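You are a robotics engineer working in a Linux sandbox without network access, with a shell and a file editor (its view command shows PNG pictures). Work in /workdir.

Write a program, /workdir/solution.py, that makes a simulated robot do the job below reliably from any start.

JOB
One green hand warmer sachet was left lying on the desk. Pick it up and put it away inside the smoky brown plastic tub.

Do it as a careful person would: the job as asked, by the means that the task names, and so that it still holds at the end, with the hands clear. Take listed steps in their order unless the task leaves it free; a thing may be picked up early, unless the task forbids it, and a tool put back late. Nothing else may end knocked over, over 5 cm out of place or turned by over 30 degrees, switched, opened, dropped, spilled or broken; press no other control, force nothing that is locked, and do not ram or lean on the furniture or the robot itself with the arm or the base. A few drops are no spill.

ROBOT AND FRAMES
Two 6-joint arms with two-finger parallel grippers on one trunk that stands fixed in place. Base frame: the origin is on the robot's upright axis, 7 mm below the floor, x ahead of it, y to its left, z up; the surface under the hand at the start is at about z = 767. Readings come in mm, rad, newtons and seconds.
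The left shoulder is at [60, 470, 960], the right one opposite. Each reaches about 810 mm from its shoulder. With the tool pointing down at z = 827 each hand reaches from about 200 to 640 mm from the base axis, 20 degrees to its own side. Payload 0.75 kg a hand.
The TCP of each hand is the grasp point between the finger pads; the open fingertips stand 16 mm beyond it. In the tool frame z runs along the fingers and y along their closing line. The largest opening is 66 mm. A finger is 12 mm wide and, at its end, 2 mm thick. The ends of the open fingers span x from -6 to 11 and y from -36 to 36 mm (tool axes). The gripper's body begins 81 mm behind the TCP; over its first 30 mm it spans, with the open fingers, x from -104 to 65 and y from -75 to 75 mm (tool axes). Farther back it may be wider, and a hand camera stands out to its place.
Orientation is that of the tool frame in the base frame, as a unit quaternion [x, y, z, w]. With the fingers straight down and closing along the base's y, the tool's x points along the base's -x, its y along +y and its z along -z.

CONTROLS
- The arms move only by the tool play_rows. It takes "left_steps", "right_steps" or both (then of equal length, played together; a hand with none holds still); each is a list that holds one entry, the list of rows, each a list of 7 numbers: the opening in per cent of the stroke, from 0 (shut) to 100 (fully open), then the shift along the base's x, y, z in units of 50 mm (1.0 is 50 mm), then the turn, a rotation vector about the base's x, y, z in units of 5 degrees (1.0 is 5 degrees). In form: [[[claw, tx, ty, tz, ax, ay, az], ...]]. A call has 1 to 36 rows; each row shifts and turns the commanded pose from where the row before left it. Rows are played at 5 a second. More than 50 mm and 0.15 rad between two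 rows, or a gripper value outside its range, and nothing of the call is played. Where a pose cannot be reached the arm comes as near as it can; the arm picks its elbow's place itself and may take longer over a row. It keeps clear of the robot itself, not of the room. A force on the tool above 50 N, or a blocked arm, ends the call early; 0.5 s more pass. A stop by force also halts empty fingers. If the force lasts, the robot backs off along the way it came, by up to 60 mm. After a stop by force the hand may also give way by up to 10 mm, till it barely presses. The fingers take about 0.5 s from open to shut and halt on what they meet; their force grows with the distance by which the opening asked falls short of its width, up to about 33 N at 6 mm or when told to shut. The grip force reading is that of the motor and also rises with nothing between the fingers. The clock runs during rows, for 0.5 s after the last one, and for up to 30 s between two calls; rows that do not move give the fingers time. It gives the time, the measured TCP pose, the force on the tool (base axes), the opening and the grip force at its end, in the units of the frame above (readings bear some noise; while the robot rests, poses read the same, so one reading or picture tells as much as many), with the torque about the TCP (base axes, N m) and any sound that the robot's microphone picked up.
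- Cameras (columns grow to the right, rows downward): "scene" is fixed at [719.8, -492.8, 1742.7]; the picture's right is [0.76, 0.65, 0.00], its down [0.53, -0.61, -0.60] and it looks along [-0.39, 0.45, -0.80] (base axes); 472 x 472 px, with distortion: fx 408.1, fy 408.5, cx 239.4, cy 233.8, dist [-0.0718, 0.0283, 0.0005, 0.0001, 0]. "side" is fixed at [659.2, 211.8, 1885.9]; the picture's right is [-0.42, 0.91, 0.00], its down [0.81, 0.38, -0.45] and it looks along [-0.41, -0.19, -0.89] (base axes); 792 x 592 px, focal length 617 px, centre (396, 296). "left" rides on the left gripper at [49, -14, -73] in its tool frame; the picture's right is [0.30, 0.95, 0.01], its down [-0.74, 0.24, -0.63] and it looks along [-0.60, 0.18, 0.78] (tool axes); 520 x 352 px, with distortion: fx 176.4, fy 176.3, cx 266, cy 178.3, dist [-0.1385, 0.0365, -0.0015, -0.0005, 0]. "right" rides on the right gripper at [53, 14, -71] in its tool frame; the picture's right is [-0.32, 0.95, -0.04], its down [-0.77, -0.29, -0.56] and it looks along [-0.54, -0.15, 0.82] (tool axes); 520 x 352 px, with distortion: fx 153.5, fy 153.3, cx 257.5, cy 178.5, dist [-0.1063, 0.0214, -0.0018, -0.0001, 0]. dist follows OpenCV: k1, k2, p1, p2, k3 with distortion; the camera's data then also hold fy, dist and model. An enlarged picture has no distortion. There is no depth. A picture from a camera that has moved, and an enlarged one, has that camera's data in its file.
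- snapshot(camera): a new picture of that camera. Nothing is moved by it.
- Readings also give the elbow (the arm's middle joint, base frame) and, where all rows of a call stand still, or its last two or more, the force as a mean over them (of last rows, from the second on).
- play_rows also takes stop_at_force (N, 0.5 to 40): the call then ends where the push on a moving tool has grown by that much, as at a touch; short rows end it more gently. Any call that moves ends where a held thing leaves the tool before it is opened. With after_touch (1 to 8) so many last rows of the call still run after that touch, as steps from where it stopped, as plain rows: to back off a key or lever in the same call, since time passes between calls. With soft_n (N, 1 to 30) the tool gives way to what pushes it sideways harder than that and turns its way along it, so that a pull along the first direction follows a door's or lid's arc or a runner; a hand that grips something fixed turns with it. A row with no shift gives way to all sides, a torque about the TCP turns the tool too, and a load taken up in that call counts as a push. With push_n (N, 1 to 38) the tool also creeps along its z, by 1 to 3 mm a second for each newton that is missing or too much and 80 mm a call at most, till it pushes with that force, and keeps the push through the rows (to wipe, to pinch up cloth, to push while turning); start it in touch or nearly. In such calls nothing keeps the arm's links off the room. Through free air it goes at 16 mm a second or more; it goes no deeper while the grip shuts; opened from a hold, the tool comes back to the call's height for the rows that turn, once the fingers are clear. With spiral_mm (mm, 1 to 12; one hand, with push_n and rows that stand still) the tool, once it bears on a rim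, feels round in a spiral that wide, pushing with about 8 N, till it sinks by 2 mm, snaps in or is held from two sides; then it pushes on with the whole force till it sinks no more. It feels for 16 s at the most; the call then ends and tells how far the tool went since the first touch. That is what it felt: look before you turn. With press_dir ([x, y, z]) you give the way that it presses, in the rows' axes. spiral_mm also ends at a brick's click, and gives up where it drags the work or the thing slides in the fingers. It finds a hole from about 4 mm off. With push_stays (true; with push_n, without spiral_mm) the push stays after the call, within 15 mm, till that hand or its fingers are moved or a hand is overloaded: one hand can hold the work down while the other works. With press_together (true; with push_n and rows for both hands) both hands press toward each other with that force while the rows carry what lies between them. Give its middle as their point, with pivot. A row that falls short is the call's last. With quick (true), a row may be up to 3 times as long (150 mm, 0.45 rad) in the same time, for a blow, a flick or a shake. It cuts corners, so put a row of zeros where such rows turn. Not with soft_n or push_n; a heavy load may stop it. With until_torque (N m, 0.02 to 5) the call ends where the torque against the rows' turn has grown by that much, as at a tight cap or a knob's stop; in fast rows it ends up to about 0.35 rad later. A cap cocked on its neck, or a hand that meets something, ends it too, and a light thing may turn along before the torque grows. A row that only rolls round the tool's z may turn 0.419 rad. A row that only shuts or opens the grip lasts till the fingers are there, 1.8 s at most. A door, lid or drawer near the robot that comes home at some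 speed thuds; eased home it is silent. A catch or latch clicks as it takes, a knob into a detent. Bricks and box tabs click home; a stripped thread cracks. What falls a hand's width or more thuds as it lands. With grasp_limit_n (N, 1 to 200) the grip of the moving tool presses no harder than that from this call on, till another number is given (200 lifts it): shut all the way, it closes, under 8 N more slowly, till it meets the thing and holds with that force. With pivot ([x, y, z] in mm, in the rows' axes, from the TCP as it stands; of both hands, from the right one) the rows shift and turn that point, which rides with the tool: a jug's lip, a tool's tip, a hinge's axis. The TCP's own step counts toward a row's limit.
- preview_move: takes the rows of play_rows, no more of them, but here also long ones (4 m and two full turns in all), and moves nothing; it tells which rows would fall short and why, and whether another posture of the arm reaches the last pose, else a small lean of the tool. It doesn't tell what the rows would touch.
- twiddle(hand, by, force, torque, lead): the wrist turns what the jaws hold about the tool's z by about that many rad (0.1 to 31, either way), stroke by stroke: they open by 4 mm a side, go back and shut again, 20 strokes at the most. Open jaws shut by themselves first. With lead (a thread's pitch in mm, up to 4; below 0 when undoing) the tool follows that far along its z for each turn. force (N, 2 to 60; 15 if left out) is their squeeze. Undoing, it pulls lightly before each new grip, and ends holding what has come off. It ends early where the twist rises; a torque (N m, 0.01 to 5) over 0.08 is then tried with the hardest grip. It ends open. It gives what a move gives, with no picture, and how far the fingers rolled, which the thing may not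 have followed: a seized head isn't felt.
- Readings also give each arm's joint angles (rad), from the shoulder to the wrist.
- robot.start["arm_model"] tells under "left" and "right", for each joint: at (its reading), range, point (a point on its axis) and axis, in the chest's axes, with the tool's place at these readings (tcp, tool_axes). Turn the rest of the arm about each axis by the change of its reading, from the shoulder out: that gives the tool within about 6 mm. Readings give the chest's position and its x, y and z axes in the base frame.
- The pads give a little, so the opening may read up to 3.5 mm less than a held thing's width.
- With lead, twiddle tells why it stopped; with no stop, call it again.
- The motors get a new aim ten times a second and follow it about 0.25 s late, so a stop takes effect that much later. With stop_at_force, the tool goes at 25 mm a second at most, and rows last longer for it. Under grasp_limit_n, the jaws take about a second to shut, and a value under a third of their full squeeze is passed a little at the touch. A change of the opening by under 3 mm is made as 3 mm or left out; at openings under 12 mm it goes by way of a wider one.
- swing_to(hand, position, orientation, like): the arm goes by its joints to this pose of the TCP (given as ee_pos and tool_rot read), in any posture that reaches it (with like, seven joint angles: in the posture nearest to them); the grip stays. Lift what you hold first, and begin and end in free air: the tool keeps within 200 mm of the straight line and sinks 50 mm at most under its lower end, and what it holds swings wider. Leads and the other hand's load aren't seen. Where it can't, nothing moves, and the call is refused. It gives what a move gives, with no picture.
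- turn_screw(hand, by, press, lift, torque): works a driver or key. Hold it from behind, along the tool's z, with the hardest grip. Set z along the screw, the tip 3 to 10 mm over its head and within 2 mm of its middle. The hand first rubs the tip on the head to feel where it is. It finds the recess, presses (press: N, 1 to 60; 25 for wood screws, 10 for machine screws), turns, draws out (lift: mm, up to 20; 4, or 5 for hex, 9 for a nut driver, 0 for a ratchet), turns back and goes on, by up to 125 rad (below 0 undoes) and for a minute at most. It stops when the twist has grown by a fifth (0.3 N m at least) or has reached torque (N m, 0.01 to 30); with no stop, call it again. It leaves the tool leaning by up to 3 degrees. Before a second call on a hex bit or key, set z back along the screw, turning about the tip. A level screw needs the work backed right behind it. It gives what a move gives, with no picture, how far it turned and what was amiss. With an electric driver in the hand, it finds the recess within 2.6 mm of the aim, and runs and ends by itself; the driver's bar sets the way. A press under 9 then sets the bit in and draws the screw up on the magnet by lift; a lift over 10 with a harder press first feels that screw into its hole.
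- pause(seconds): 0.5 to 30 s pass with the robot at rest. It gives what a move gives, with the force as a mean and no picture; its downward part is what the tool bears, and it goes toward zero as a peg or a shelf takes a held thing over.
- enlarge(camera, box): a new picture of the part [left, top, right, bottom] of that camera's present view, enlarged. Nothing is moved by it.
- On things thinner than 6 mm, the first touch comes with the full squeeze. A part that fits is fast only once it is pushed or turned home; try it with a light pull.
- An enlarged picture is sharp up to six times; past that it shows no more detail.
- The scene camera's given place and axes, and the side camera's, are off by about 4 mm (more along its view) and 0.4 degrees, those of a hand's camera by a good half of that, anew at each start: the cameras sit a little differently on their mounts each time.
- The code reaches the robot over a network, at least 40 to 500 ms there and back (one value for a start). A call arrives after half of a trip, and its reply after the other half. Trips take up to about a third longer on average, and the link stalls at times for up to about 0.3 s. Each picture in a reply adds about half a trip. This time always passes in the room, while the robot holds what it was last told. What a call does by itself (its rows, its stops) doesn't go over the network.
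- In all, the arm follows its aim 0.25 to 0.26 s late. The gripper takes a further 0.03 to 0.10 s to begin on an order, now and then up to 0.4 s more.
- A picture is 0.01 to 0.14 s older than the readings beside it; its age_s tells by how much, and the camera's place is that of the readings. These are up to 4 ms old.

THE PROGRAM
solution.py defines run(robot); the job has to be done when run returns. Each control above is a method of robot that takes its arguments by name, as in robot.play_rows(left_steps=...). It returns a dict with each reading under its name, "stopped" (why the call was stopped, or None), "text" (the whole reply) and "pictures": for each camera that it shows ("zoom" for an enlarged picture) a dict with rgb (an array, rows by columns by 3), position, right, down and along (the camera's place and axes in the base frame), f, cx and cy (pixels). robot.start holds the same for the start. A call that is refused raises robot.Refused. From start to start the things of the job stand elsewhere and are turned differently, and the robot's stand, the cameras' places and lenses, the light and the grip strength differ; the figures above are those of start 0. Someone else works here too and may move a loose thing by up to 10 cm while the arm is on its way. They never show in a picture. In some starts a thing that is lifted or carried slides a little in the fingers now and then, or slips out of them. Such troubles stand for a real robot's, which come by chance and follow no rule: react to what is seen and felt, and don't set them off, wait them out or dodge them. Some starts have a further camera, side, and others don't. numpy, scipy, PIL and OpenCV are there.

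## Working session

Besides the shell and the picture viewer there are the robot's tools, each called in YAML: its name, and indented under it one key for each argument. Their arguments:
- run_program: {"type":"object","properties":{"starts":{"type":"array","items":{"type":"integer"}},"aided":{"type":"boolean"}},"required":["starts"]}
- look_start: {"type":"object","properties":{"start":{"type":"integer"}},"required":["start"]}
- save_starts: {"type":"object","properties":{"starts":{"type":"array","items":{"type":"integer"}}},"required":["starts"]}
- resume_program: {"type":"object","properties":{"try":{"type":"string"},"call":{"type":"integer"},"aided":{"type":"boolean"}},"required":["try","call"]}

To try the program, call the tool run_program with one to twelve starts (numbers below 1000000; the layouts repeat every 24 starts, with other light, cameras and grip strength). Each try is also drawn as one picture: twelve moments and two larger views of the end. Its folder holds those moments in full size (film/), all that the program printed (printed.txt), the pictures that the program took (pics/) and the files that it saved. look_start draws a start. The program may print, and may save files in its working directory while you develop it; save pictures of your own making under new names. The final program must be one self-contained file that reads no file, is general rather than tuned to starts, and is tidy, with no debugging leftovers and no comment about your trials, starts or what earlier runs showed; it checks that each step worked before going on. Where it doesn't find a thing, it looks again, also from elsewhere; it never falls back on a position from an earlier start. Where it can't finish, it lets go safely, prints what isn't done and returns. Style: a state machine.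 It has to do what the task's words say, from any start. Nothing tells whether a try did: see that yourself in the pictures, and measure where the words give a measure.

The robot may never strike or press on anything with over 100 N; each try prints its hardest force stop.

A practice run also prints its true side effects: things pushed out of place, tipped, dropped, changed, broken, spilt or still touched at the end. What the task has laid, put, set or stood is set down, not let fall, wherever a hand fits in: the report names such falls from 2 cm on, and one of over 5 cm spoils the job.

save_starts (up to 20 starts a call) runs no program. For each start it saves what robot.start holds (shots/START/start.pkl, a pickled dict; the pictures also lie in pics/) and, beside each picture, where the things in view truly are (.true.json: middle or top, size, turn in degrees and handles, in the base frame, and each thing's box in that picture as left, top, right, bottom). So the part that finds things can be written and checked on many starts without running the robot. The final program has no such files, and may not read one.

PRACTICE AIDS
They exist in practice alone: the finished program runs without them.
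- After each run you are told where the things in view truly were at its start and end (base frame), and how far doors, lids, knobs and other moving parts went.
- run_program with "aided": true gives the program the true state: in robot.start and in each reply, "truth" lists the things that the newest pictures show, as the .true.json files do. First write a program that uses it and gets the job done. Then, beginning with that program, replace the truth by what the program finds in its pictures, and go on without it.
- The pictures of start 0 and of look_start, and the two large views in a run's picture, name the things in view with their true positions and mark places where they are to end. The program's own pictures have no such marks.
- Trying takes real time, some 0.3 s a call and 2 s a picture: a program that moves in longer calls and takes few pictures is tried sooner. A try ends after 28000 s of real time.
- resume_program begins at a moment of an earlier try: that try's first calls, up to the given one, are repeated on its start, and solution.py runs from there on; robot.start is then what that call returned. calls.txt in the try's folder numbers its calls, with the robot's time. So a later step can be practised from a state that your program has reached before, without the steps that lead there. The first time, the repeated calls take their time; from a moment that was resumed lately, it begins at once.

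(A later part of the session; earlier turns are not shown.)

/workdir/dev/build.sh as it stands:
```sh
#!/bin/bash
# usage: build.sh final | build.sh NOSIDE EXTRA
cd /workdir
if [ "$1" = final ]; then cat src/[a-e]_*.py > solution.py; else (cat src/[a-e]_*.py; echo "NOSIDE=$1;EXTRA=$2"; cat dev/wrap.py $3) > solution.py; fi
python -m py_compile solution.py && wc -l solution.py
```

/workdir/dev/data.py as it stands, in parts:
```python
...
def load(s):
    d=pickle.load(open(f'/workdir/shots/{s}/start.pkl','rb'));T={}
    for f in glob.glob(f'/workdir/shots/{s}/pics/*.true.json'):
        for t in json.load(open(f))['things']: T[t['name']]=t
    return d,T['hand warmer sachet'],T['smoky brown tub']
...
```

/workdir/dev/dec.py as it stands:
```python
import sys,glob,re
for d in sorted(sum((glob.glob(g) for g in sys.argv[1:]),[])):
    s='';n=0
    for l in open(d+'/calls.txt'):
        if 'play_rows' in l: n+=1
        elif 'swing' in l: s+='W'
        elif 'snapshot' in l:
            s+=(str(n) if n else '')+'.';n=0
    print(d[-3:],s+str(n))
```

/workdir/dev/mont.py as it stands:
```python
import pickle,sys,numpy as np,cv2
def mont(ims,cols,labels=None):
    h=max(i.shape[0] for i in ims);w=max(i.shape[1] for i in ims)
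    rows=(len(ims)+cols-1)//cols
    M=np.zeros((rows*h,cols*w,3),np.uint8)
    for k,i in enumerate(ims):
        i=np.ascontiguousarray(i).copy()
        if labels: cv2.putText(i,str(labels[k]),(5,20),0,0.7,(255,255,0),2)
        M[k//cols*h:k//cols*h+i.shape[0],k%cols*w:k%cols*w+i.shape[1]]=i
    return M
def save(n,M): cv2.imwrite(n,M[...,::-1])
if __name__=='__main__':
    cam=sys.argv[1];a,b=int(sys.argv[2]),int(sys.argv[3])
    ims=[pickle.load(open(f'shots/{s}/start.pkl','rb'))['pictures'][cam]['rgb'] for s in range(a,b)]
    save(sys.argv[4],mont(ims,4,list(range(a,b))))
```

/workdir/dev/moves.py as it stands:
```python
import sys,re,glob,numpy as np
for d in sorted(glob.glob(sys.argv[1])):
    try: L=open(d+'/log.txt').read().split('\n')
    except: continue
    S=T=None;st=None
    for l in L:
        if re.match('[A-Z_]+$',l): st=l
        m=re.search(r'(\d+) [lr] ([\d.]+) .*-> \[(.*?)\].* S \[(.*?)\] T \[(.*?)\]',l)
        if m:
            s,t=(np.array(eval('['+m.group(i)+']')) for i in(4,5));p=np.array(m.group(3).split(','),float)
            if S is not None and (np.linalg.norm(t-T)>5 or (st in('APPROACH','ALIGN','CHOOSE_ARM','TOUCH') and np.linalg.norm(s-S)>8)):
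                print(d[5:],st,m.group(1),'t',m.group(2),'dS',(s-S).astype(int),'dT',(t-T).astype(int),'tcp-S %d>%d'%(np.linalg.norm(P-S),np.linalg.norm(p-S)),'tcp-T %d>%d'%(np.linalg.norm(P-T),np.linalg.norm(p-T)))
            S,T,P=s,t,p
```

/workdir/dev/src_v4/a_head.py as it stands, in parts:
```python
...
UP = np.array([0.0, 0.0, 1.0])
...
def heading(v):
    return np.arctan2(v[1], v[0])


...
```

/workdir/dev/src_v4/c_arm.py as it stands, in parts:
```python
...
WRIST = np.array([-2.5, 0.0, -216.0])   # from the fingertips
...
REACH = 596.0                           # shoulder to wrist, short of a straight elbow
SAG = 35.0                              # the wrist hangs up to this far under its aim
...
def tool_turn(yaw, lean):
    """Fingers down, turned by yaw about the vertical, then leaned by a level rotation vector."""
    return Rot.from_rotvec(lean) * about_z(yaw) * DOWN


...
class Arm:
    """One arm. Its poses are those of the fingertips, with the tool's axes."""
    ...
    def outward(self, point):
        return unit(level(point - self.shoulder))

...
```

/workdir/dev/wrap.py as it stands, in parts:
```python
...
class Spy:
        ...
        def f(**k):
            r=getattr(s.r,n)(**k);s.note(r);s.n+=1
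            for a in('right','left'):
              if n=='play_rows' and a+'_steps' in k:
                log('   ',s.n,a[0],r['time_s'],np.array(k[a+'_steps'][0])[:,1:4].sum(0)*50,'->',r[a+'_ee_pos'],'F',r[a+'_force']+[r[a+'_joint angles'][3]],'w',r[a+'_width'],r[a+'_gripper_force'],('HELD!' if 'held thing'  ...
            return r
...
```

```bash
cd /workdir && head -12 runs/084_start712/log.txt | cut -c1-400; cat dev/data.py; cat dev/mc.py; cat > /tmp/p.py <<'E'
import sys,time; sys.path.insert(0,'dev')
from data import *
exec(''.join(open(f).read() for f in sorted(glob.glob('src/*.py'))))
np.set_printoptions(precision=1,suppress=True)
class R: pass
d=pickle.load(open('shots/712/start.pkl','rb'));r=R();r.start=d
arm=Arm(r,'right');print(arm.camera,arm.gaze)
body=arm.body(66)
for roll in(0,30,60,90,120,160):
  for tilt in (35,40,45,50,55):
    o=arm.outward(np.array([730,-60,754]))
    R_=tool_turn(heading(o)+np.radians(roll),np.radians(tilt)*np.cross(o,UP))
    w=R_.apply(WRIST); flat=np.sqrt(REACH**2-(754+w[2]+SAG-960)**2)
    print(roll,tilt,'clear %.0f'%R_.apply(body[body[:,2]<-60])[:,2].min(),'reach %.0f'%(flat-w@o))
for s in range(24):
    d,a,t=load(s);r=R();r.start=d;print(s,Arm(r,'right').camera)
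E
python /tmp/p.py
```

```text
keys ['stopped', 'text', 'time_s', 'left_ee_pos', 'left_tool_rot', 'left_force', 'left_wrist_torque', 'left_width', 'left_gripper_force', 'left_joint angles', 'left_elbow', 'right_ee_pos', 'right_tool_rot', 'right_force', 'right_wrist_torque', 'right_width', 'right_gripper_force', 'right_joint angles', 'right_elbow', "right joints allow a turn about the tool's z of", 'chest position', 'chest axes'
SURVEY
  sachet 2 [721.7 -60.9 764. ] share 0.96 tips [-573.1 -532.2]
  tub [473.9  42.1 760. ] 60 0.47
  tub [465.4  43.3 760. ] 57 0.71
CHOOSE_ARM
  FAIL neither arm can get at both sachet and tub
LOOK_AROUND
    3 l 175.8 [-45.4 131.    4.5] -> [280.7, 475.1, 1151.9] F [9.8, -1.3, 10.3, 1.667] w 66.0 0.0  S [730.0, -60.0, 754.0] T [471.0, 46.0, 812.0]
SURVEY
  sachet 5 [721.8 -60.9 764. ] share 0.96 tips [-573.1 -532.2]
  tub [473.8  42.1 760. ] 60 0.48
import pickle,json,glob,numpy as np
def load(s):
    d=pickle.load(open(f'/workdir/shots/{s}/start.pkl','rb'));T={}
    for f in glob.glob(f'/workdir/shots/{s}/pics/*.true.json'):
        for t in json.load(open(f))['things']: T[t['name']]=t
    return d,T['hand warmer sachet'],T['smoky brown tub']
def loadpic(f):
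    import cv2
    p=json.load(open(f[:-4]+'.json'))
    p={k:(np.array(v,float) if isinstance(v,list) else v) for k,v in p.items()}
    p['rgb']=np.ascontiguousarray(cv2.imread(f)[...,::-1]);return p
import sys,time,copy; sys.path.insert(0,'dev')
from data import *
exec(''.join(open(f).read() for f in sorted(glob.glob('src/*.py'))))
np.set_printoptions(precision=0,suppress=True)
class R: pass
rng=np.random.default_rng(0)
for s in range(int(sys.argv[1]),int(sys.argv[2])):
    d,a,t=load(s);r=R();r.start=d;desk=t['foot_top_z'][0]
    tub=Pose(level(t['centre'])+desk*UP,about_z(np.radians(t['yaw'])))
    p0=likeliest_sachet([View(d['pictures']['side'])],desk+4,None)
    A=[(arm,*plan_place(arm,tub)) for arm in(Arm(r,'right'),Arm(r,'left'))]
    to=heading(tub.p-p0.centre);o=[]
    for k,(an,L) in enumerate([(0,0),(0,100),(.8,100),(-.8,100),(1.6,100),(-1.6,100),(3.14,100)]):
        p=copy.copy(p0)
        for l in np.arange(L,-1,-5):
            sh=l*np.array([np.cos(to+an),np.sin(to+an),0]);p.centre=p0.centre+sh;p.outline=p0.outline+sh[:2]
            if tub_clearance(tub,np.c_[p.outline,np.full(len(p.outline),desk)])>8: break
        res=[]
        for arm,pl,c in A:
            if pl is None: continue
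            g,c2=plan_grasp(arm,p,tub,pl,[])
            if g is None: continue
            b=arm.body(60);room=tub_clearance(tub,np.vstack([g.pose.to_base(b),viewpoint(g.pose).to_base(b)]))
            ax=about_z(np.radians(a['yaw'])).apply([0,1,0]);off=np.degrees(np.arccos(min(abs(ax@g.end),1)))
            res.append((c+c2,'%s r%d t%d o%d'%(arm.side[0].upper(),min(room,99),np.degrees(np.linalg.norm(arm.coordinates(g.pose)[4:]))+.5,off)+(' s%d'%g.shortfall if g.shortfall>1 else '')))
        o.append(min(res)[1] if res else 'NONE%d'%np.linalg.norm(level(p.centre-A[0][0].shoulder)))
    print(s,*o,sep=' | ',flush=True)
[ 52.6  16.3 -89.1] [-0.6 -0.2  0.8]
0 35 clear 39 reach 718
0 40 clear 30 reach 733
0 45 clear 21 reach 747
0 50 clear 12 reach 759
0 55 clear 2 reach 770
30 35 clear 26 reach 718
30 40 clear 18 reach 733
30 45 clear 10 reach 747
30 50 clear 2 reach 759
30 55 clear -6 reach 770
60 35 clear 19 reach 719
60 40 clear 11 reach 734
60 45 clear 3 reach 748
60 50 clear -6 reach 760
60 55 clear -15 reach 770
90 35 clear 24 reach 720
90 40 clear 16 reach 735
90 45 clear 8 reach 748
90 50 clear -0 reach 761
90 55 clear -8 reach 771
120 35 clear 19 reach 721
120 40 clear 11 reach 736
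120 45 clear 2 reach 749
120 50 clear -6 reach 761
120 55 clear -15 reach 772
160 35 clear 29 reach 722
160 40 clear 22 reach 737
160 45 clear 9 reach 750
160 50 clear -4 reach 762
160 55 clear -17 reach 772
0 [ 51.3  14.2 -86.4]
1 [ 52.4  12.5 -90.4]
2 [ 53.   14.8 -89.2]
3 [ 48.5   8.7 -87.5]
4 [ 50.5  18.2 -85.7]
5 [ 45.5  15.6 -85.5]
6 [ 53.3  13.1 -88.3]
7 [ 49.4  14.4 -90.6]
8 [ 50.9   9.  -87. ]
9 [ 43.2  15.8 -88.2]
10 [ 51.3  12.9 -87.1]
11 [ 51.6  18.2 -88.6]
12 [ 47.7  19.5 -90.1]
13 [ 49.9  13.9 -90. ]
14 [ 40.7  17.3 -85.3]
15 [ 52.2  18.9 -89.6]
16 [ 48.1  11.1 -88.7]
17 [ 47.7  11.3 -87.8]
18 [ 49.3   9.3 -85.9]
19 [ 50.5  15.9 -88. ]
20 [ 54.8  16.8 -90.7]
21 [ 44.3  12.7 -86. ]
22 [ 48.5  12.4 -88.5]
23 [ 49.1  13.3 -84.5]
```

```bash
cd /workdir && python dev/moves.py 'runs/0[3-6]*' | grep -E "APPROACH|ALIGN" | awk '{print}' | python -c "
import sys,re,numpy as np
L=[]
for l in sys.stdin:
    m=re.search(r'dS \[(.*?)\] dT \[(.*?)\]',l);s,t=(np.array(m.group(i).split(),float) for i in(1,2))
    if abs(s[2])<2 and np.linalg.norm(s)>15: L.append(int(np.linalg.norm(s)))
print(sorted(L))
"
cat > /tmp/p.py <<'E'
import sys; sys.path.insert(0,'dev')
from data import *
rng=np.random.default_rng(0);N=[];C=[]
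for s in range(24):
    d,a,t=load(s);c=np.array(a['centre'][:2]);an=rng.uniform(0,6.283,4000);L=rng.uniform(40,100,4000)
    p=c+np.c_[np.cos(an),np.sin(an)]*L[:,None]-[60,-470];r=np.linalg.norm(p,axis=1);h=np.arctan2(p[:,1],p[:,0])-np.radians(a['yaw'])
    near=r-np.minimum(41/abs(np.cos(h)),59/abs(np.sin(h)));N+=list(near);C+=list(r)
N=np.array(N);C=np.array(C)
for x in(690,700,710,720,730,740): print(x,'near edge beyond: %.2f%%'%(100*(N>x).mean()),' centre beyond +40: %.2f%%'%(100*(C>x+40).mean()))
E
python /tmp/p.py
```

```text
[52, 52, 53, 55, 55, 56, 57, 60, 60, 60, 62, 62, 62, 66, 70, 71, 73, 82, 83, 85, 87, 88, 88, 89, 90, 91, 94, 96, 96, 96, 97, 98, 99]
690 near edge beyond: 2.67%  centre beyond +40: 4.37%
700 near edge beyond: 1.62%  centre beyond +40: 2.79%
710 near edge beyond: 0.84%  centre beyond +40: 1.58%
720 near edge beyond: 0.34%  centre beyond +40: 0.79%
730 near edge beyond: 0.13%  centre beyond +40: 0.29%
740 near edge beyond: 0.03%  centre beyond +40: 0.05%
```

```bash
cd /workdir && dev/build.sh final && cmp solution.py dev/final_077.py && echo same && grep -nE "truth|open\(|pickle|sleep" solution.py; python -m pyflakes solution.py 2>&1 | head
```

```text
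1007 solution.py
same
python3.13: No module named pyflakes
```

run_program:
  starts: [732,733,734,735,736,737,738,739,740,741,742,743]

```text
start 732: the program ran to its end; ended at 74 s after 53 calls; force stops 0; side effects: none; picture: runs/085_start732/film.png
truly, at the start (base frame, mm): hand warmer sachet middle [401.0, -529.0, 759.0], turned 140.0 degrees; smoky brown tub middle [337.0, -221.0, 817.0], turned 23.0 degrees
truly, at the end (base frame, mm): hand warmer sachet middle [347.0, -211.0, 774.0]; smoky brown tub middle [337.0, -221.0, 817.0], turned 23.0 degrees; mug middle [532.0, -391.0, 803.0], turned -159.0 degrees
truly, parts that move: side unit top drawer slides from 0 (shut) to 360 (open) mm: 43.3 at the start, 43.3 to 43.3 on the way, 43.3 at the end; desk fan speed dial turns from 0 (shut) to 120 (open) degrees: 0 at the start, 0 to 0 on the way, 0 at the end; desk fan vanes turns from 0 (shut) to 180 (open) degrees: 0 at the start, 0 to 0 on the way, 0 at the end; desk lamp switch slides from 0 (shut) to 2 (open) mm: -0 at the start, -0 to -0 on the way, -0 at the end
Done: the sachet lies in the tub.

start 733: the program ran to its end; ended at 103 s after 68 calls; force stops 0; side effects: none; picture: runs/085_start733/film.png
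truly, at the start (base frame, mm): hand warmer sachet middle [551.0, -186.0, 755.0], turned -103.0 degrees; smoky brown tub middle [386.0, 12.0, 813.0], turned 136.0 degrees
truly, at the end (base frame, mm): hand warmer sachet middle [366.0, 28.0, 764.0]; smoky brown tub middle [386.0, 11.0, 813.0], turned 136.0 degrees
truly, parts that move: side unit top drawer slides from 0 (shut) to 360 (open) mm: 0 at the start, 0 to 0 on the way, 0 at the end; side unit middle drawer slides from 0 (shut) to 360 (open) mm: 0 at the start, 0 to 0 on the way, 0 at the end; desk fan speed dial turns from 0 (shut) to 120 (open) degrees: 0 at the start, 0 to 0 on the way, 0 at the end; kitchen scale tare button slides from 0 (shut) to 2 (open) mm: -0 at the start, -0 to -0 on the way, -0 at the end; desk fan vanes turns from 0 (shut) to 180 (open) degrees: 0 at the start, 0 to 0 on the way, 0 at the end
Done: the sachet lies in the tub.

start 734: the program ran to its end; ended at 92 s after 69 calls; force stops 0; side effects: none; picture: runs/085_start734/film.png
truly, at the start (base frame, mm): hand warmer sachet middle [610.0, -140.0, 767.0], turned -171.0 degrees; smoky brown tub middle [517.0, 51.0, 825.0], turned -141.0 degrees
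truly, at the end (base frame, mm): hand warmer sachet middle [548.0, 74.0, 774.0]; smoky brown tub middle [517.0, 51.0, 825.0], turned -141.0 degrees
truly, parts that move: side unit top drawer slides from 0 (shut) to 360 (open) mm: 0 at the start, 0 to 0 on the way, 0 at the end; side unit middle drawer slides from 0 (shut) to 360 (open) mm: 0 at the start, 0 to 0 on the way, 0 at the end; desk fan speed dial turns from 0 (shut) to 120 (open) degrees: 0 at the start, 0 to 0 on the way, 0 at the end; desk lamp switch slides from 0 (shut) to 2 (open) mm: -0 at the start, -0 to -0 on the way, -0 at the end
Done: the sachet lies in the tub.

start 735: the program ran to its end; ended at 66 s after 54 calls; force stops 0; side effects: none; picture: runs/085_start735/film.png
truly, at the start (base frame, mm): hand warmer sachet middle [559.0, -177.0, 773.0], turned 160.0 degrees; smoky brown tub middle [424.0, -4.0, 830.0], turned 140.0 degrees
truly, at the end (base frame, mm): hand warmer sachet middle [441.0, -19.0, 778.0]; smoky brown tub middle [416.0, 5.0, 830.0], turned 139.0 degrees
truly, parts that move: side unit top drawer slides from 0 (shut) to 360 (open) mm: 0 at the start, 0 to 0 on the way, 0 at the end; desk fan speed dial turns from 0 (shut) to 120 (open) degrees: 0 at the start, 0 to 0 on the way, 0 at the end; side unit middle drawer slides from 0 (shut) to 360 (open) mm: 54.7 at the start, 54.7 to 54.7 on the way, 54.7 at the end
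Done: the sachet lies in the tub.

start 736: the program ran to its end; ended at 85 s after 55 calls; force stops 0; side effects: none; picture: runs/085_start736/film.png
truly, at the start (base frame, mm): hand warmer sachet middle [648.0, -113.0, 754.0], turned 29.0 degrees; smoky brown tub middle [471.0, 46.0, 812.0], turned 57.0 degrees
truly, at the end (base frame, mm): hand warmer sachet middle [481.0, 66.0, 764.0]; smoky brown tub middle [471.0, 46.0, 812.0], turned 57.0 degrees
truly, parts that move: side unit top drawer slides from 0 (shut) to 360 (open) mm: 0 at the start, 0 to 0 on the way, 0 at the end; desk fan speed dial turns from 0 (shut) to 120 (open) degrees: 0 at the start, 0 to 0 on the way, 0 at the end; desk fan vanes turns from 0 (shut) to 180 (open) degrees: 0 at the start, 0 to 0 on the way, 0 at the end; side unit middle drawer slides from 0 (shut) to 360 (open) mm: 0 at the start, 0 to 0 on the way, 0 at the end; desk lamp switch slides from 0 (shut) to 2 (open) mm: -0 at the start, -0 to -0 on the way, -0 at the end
Done: the sachet lies in the tub.

start 737: the program ran to its end; ended at 77 s after 54 calls; force stops 0; side effects: none; picture: runs/085_start737/film.png
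truly, at the start (base frame, mm): hand warmer sachet middle [517.0, -37.0, 758.0], turned -50.0 degrees; smoky brown tub middle [384.0, 66.0, 816.0], turned 40.0 degrees; lid middle [756.0, 187.0, 965.0], turned -119.0 degrees
truly, at the end (base frame, mm): hand warmer sachet middle [404.0, 78.0, 767.0]; smoky brown tub middle [384.0, 66.0, 816.0], turned 40.0 degrees
truly, parts that move: side unit top drawer slides from 0 (shut) to 360 (open) mm: 0 at the start, 0 to 0 on the way, 0 at the end; side unit middle drawer slides from 0 (shut) to 360 (open) mm: 0 at the start, 0 to 0 on the way, 0 at the end; desk fan speed dial turns from 0 (shut) to 120 (open) degrees: 0 at the start, 0 to 0 on the way, 0 at the end; desk lamp switch slides from 0 (shut) to 2 (open) mm: -0 at the start, -0 to -0 on the way, -0 at the end
Done: the sachet lies in the tub.

start 738: the program ran to its end; ended at 91 s after 66 calls; force stops 0; side effects: none; picture: runs/085_start738/film.png
truly, at the start (base frame, mm): hand warmer sachet middle [489.0, -120.0, 755.0], turned -37.0 degrees; smoky brown tub middle [406.0, 71.0, 813.0], turned -121.0 degrees
truly, at the end (base frame, mm): hand warmer sachet middle [414.0, 99.0, 778.0]; smoky brown tub middle [406.0, 71.0, 813.0], turned -121.0 degrees
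truly, parts that move: side unit top drawer slides from 0 (shut) to 360 (open) mm: 55 at the start, 55 to 55 on the way, 55 at the end; side unit middle drawer slides from 0 (shut) to 360 (open) mm: 61.4 at the start, 61.4 to 61.4 on the way, 61.4 at the end; desk fan speed dial turns from 0 (shut) to 120 (open) degrees: 0 at the start, 0 to 0 on the way, 0 at the end; desk fan vanes turns from 0 (shut) to 180 (open) degrees: 0 at the start, 0 to 0 on the way, 0 at the end; desk lamp switch slides from 0 (shut) to 2 (open) mm: -0 at the start, -0 to -0 on the way, -0 at the end
Done: the sachet lies in the tub.

start 739: the program ran to its end; ended at 67 s after 53 calls; force stops 0; side effects: none; picture: runs/085_start739/film.png
truly, at the start (base frame, mm): hand warmer sachet middle [579.0, -207.0, 762.0], turned -87.0 degrees; smoky brown tub middle [443.0, 48.0, 820.0], turned -139.0 degrees
truly, at the end (base frame, mm): hand warmer sachet middle [464.0, 74.0, 771.0]; smoky brown tub middle [443.0, 48.0, 820.0], turned -139.0 degrees
truly, parts that move: side unit top drawer slides from 0 (shut) to 360 (open) mm: 0 at the start, 0 to 0 on the way, 0 at the end; side unit middle drawer slides from 0 (shut) to 360 (open) mm: 0 at the start, 0 to 0 on the way, 0 at the end; desk lamp switch slides from 0 (shut) to 2 (open) mm: -0 at the start, -0 to -0 on the way, -0 at the end
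Done: the sachet lies in the tub.

start 740: the program ran to its end; ended at 69 s after 58 calls; force stops 0; side effects: none; picture: runs/085_start740/film.png
truly, at the start (base frame, mm): hand warmer sachet middle [524.0, -55.0, 769.0], turned -59.0 degrees; smoky brown tub middle [397.0, 123.0, 826.0], turned -135.0 degrees
truly, at the end (base frame, mm): hand warmer sachet middle [398.0, 119.0, 777.0]; smoky brown tub middle [399.0, 108.0, 826.0], turned -134.0 degrees
truly, parts that move: side unit top drawer slides from 0 (shut) to 360 (open) mm: 0 at the start, 0 to 0 on the way, 0 at the end; side unit middle drawer slides from 0 (shut) to 360 (open) mm: 32.2 at the start, 32.2 to 32.2 on the way, 32.2 at the end; desk fan speed dial turns from 0 (shut) to 120 (open) degrees: 0 at the start, 0 to 0 on the way, 0 at the end
Done: the sachet lies in the tub.

start 741: the program ran to its end; ended at 79 s after 54 calls; force stops 0; side effects: none; picture: runs/085_start741/film.png
truly, at the start (base frame, mm): hand warmer sachet middle [609.0, -107.0, 773.0], turned 59.0 degrees; smoky brown tub middle [355.0, 100.0, 830.0], turned 42.0 degrees
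truly, at the end (base frame, mm): hand warmer sachet middle [386.0, 112.0, 788.0]; smoky brown tub middle [355.0, 100.0, 830.0], turned 42.0 degrees; desk lamp middle [605.0, 392.0, 997.0], turned -38.0 degrees
truly, parts that move: side unit top drawer slides from 0 (shut) to 360 (open) mm: 0 at the start, 0 to 0 on the way, 0 at the end; desk fan speed dial turns from 0 (shut) to 120 (open) degrees: 0 at the start, 0 to 0 on the way, 0 at the end; desk fan vanes turns from 0 (shut) to 180 (open) degrees: 0 at the start, 0 to 0 on the way, 0 at the end; desk lamp switch slides from 0 (shut) to 2 (open) mm: -0 at the start, -0 to -0 on the way, -0 at the end
Done: the sachet lies in the tub.

start 742: the program ran to its end; ended at 82 s after 56 calls; force stops 0; side effects: none; picture: runs/085_start742/film.png
truly, at the start (base frame, mm): hand warmer sachet middle [634.0, -131.0, 772.0], turned -23.0 degrees; smoky brown tub middle [478.0, 21.0, 830.0], turned 125.0 degrees
truly, at the end (base frame, mm): hand warmer sachet middle [476.0, 30.0, 798.0]; smoky brown tub middle [478.0, 21.0, 830.0], turned 125.0 degrees
truly, parts that move: side unit top drawer slides from 0 (shut) to 360 (open) mm: 0 at the start, 0 to 0 on the way, 0 at the end; desk fan speed dial turns from 0 (shut) to 120 (open) degrees: 0 at the start, 0 to 0 on the way, 0 at the end; side unit middle drawer slides from 0 (shut) to 360 (open) mm: 0 at the start, 0 to 0 on the way, 0 at the end; desk fan vanes turns from 0 (shut) to 180 (open) degrees: 0 at the start, 0 to 0 on the way, 0 at the end
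Done: the sachet lies in the tub.

start 743: the program ran to its end; ended at 79 s after 66 calls; force stops 0; side effects: none; picture: runs/085_start743/film.png
truly, at the start (base frame, mm): hand warmer sachet middle [599.0, -51.0, 763.0], turned 132.0 degrees; smoky brown tub middle [401.0, 91.0, 821.0], turned 51.0 degrees; lid middle [723.0, 208.0, 970.0], turned -61.0 degrees
truly, at the end (base frame, mm): hand warmer sachet middle [433.0, 124.0, 790.0]; smoky brown tub middle [401.0, 91.0, 821.0], turned 50.0 degrees
truly, parts that move: side unit top drawer slides from 0 (shut) to 360 (open) mm: 0 at the start, 0 to 0 on the way, 0 at the end; desk fan speed dial turns from 0 (shut) to 120 (open) degrees: 0 at the start, 0 to 0 on the way, 0 at the end; side unit middle drawer slides from 0 (shut) to 360 (open) mm: 0 at the start, 0 to 0 on the way, 0 at the end; desk fan vanes turns from 0 (shut) to 180 (open) degrees: 0 at the start, 0 to 0 on the way, 0 at the end; desk lamp switch slides from 0 (shut) to 2 (open) mm: -0 at the start, -0 to -0 on the way, -0 at the end
Done: the sachet lies in the tub.
```

```bash
cd /workdir && python dev/dec.py 'runs/085_*'; cat > /tmp/m.py <<'E'
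import sys; sys.path.insert(0,'dev')
from mont import *
from PIL import Image
import numpy as np, glob
ds=sorted(glob.glob('runs/085_*'))
save('/tmp/e85.png',mont([np.array(Image.open(d+'/film.png').convert('RGB'))[600:1000,120:520] for d in ds],4,[d[-3:] for d in ds]))
ds=[d for d in sorted(glob.glob('runs/08[015]_*')) if '712' not in d]
def last(d): return sorted(glob.glob(d+'/pics/*_right.png')+glob.glob(d+'/pics/*_left.png'))[-1]
save('/tmp/l.png',mont([np.array(Image.open(last(d)).convert('RGB'))[0:270,110:410] for d in ds],6,[d[-3:] for d in ds]))
fs=sorted(glob.glob('runs/080_start716/pics/*_right.png')+glob.glob('runs/080_start716/pics/*_left.png'))[2:11]
save('/tmp/h716.png',mont([np.array(Image.open(f).convert('RGB')) for f in fs],3,[f.split('/')[-1] for f in fs]))
E
python /tmp/m.py; sed -n 12,30p runs/080_start716/calls.txt
```

```text
732 ..2...1...3.6..1...1...1..8.1.1.1.2.1
733 ..2...1...4...1...4.6..2...1...1..8.1.2.1.2.2
734 ..2...1...1...3.6..2...1...1..7.1.8.1.2.1.2.1
735 ..2...1...3.6..1...2...1..8.1.1.1.2.1
736 ..2...1...3.6..2...2...1..8.1.1.1.2.1
737 ..2...1...3.6..1...2...1..8.1.1.1.2.1
738 ..2...1...4...1...4.6..2...1...1..8.1.1.1.2.1
739 ..2...1...2.6..2...1...1..8.1.1.1.2.1
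740 ..2...1...1...2.6..2...2...1..8.1.1.1.2.1
741 ..2...1...3.6..1...2...1..8.1.1.1.2.1
742 ..2...1...3.6..2...2...1..8.1.1.1.2.2
743 ..2...1...3.6..2...2...1..8.1.8.1.1.1.2.1
12 20.8 s play_rows
13 22.6 s play_rows
14 24.4 s play_rows
15 24.7 s snapshot
16 26.5 s play_rows
17 28.8 s play_rows
18 30.2 s play_rows
19 33.4 s play_rows
20 36.6 s play_rows
21 39.2 s play_rows
22 40.4 s play_rows
23 42.0 s play_rows
24 47.6 s play_rows
25 47.9 s snapshot
26 48.2 s snapshot
27 59.1 s play_rows
28 59.4 s snapshot
29 59.9 s snapshot
30 60.3 s snapshot
```

View /tmp/e85.png

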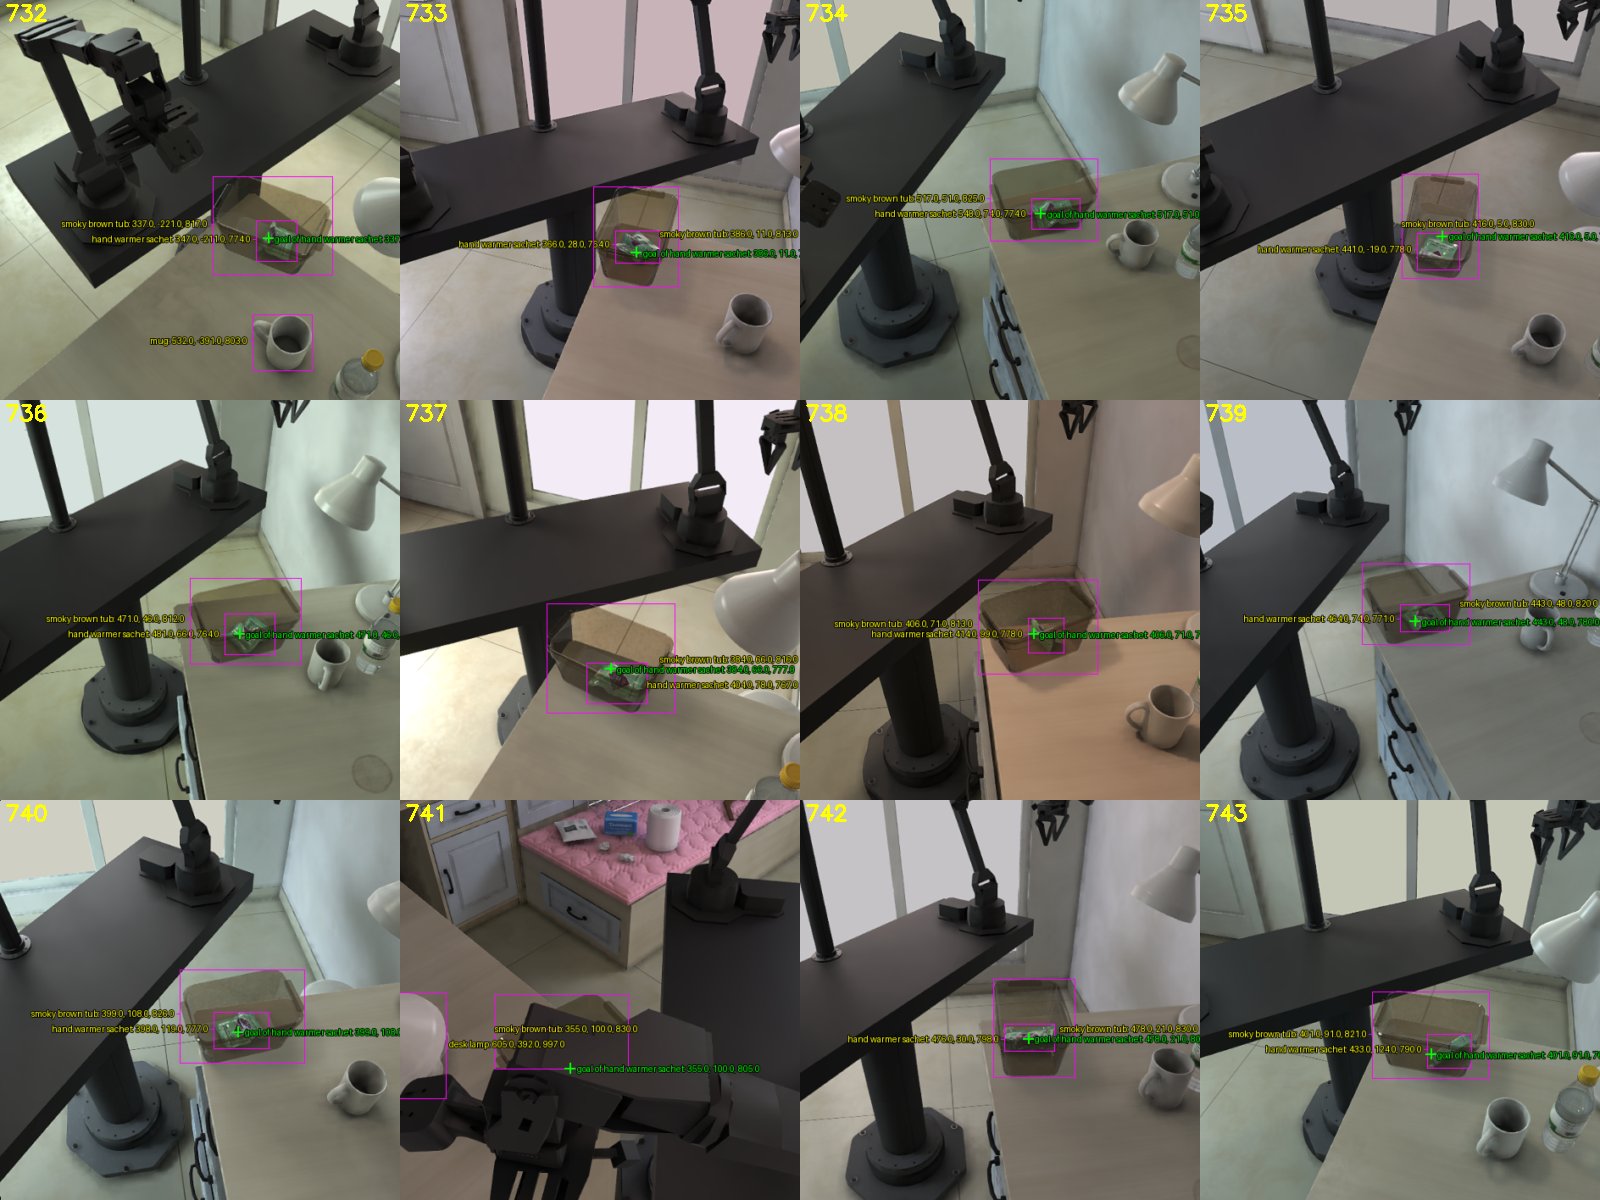

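View /tmp/l.png

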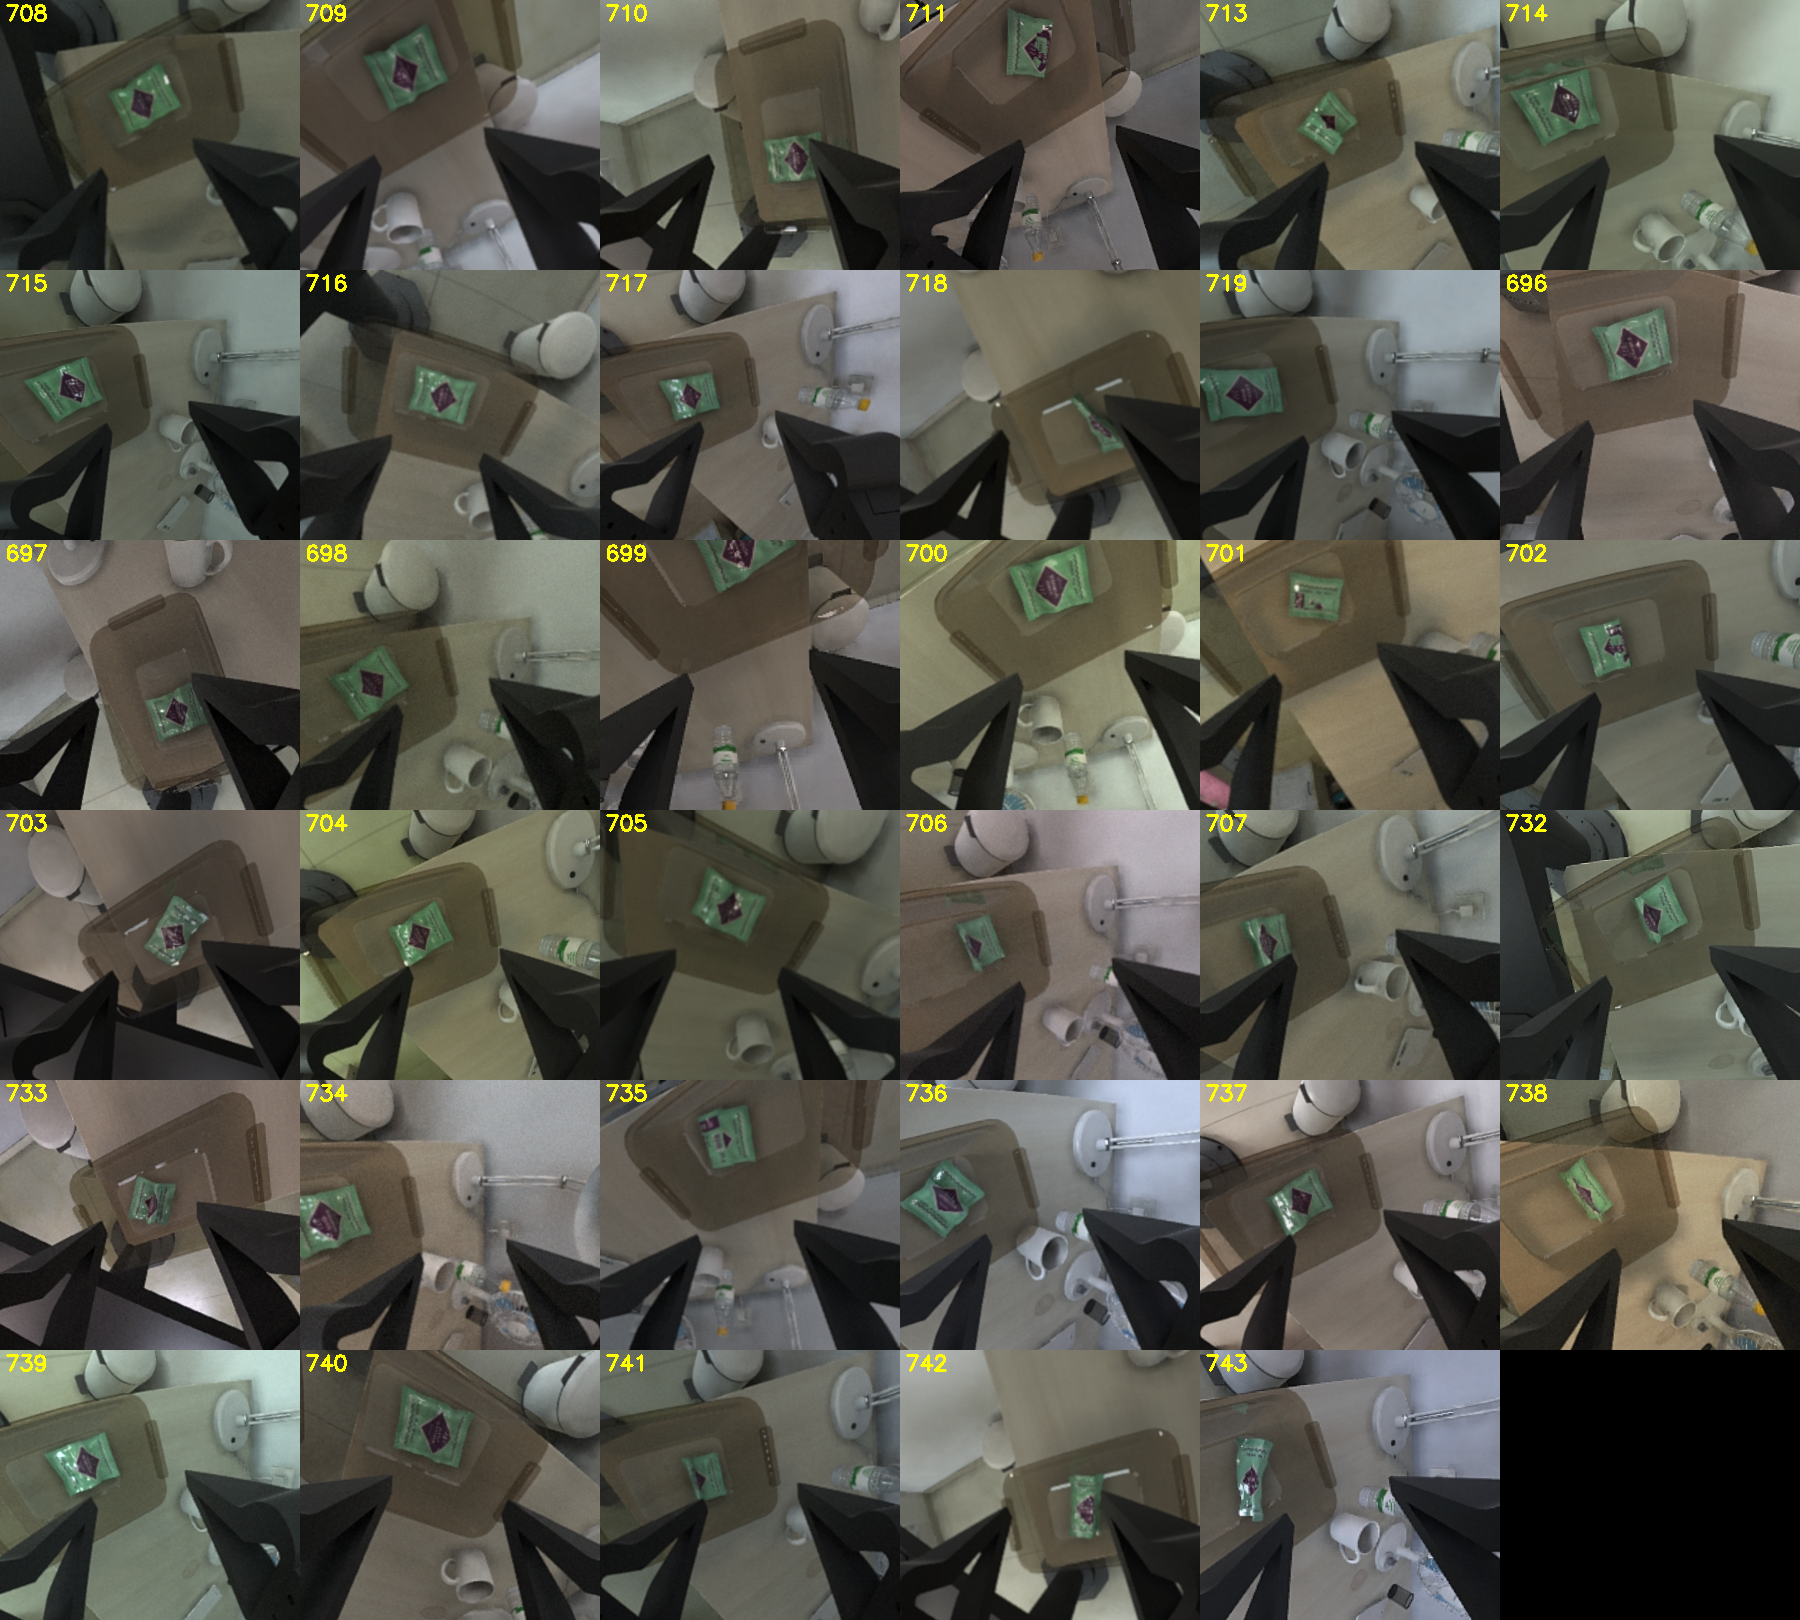

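View /workdir/runs/080_start716/film.png

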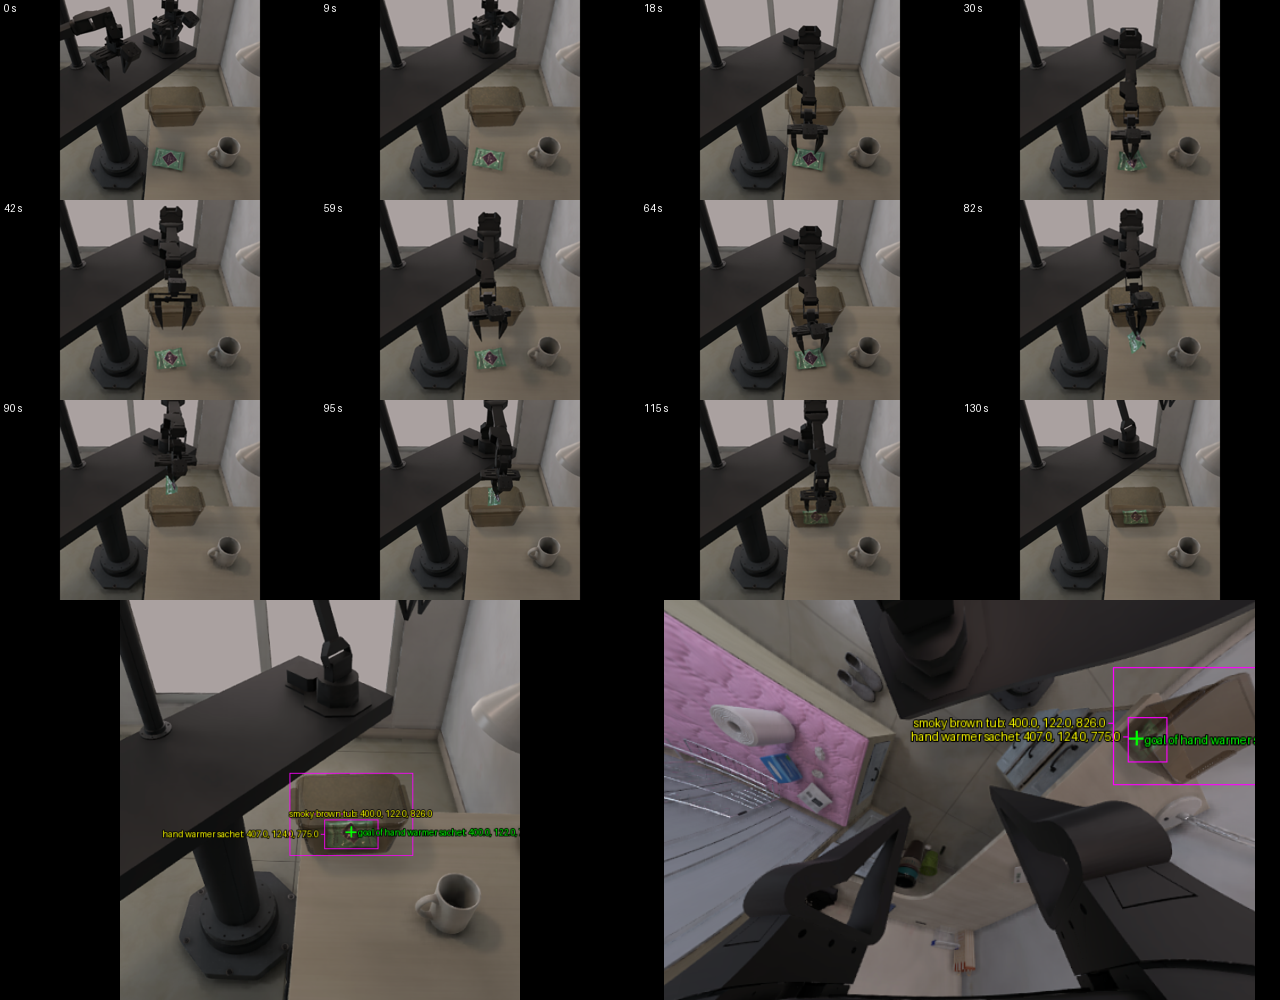

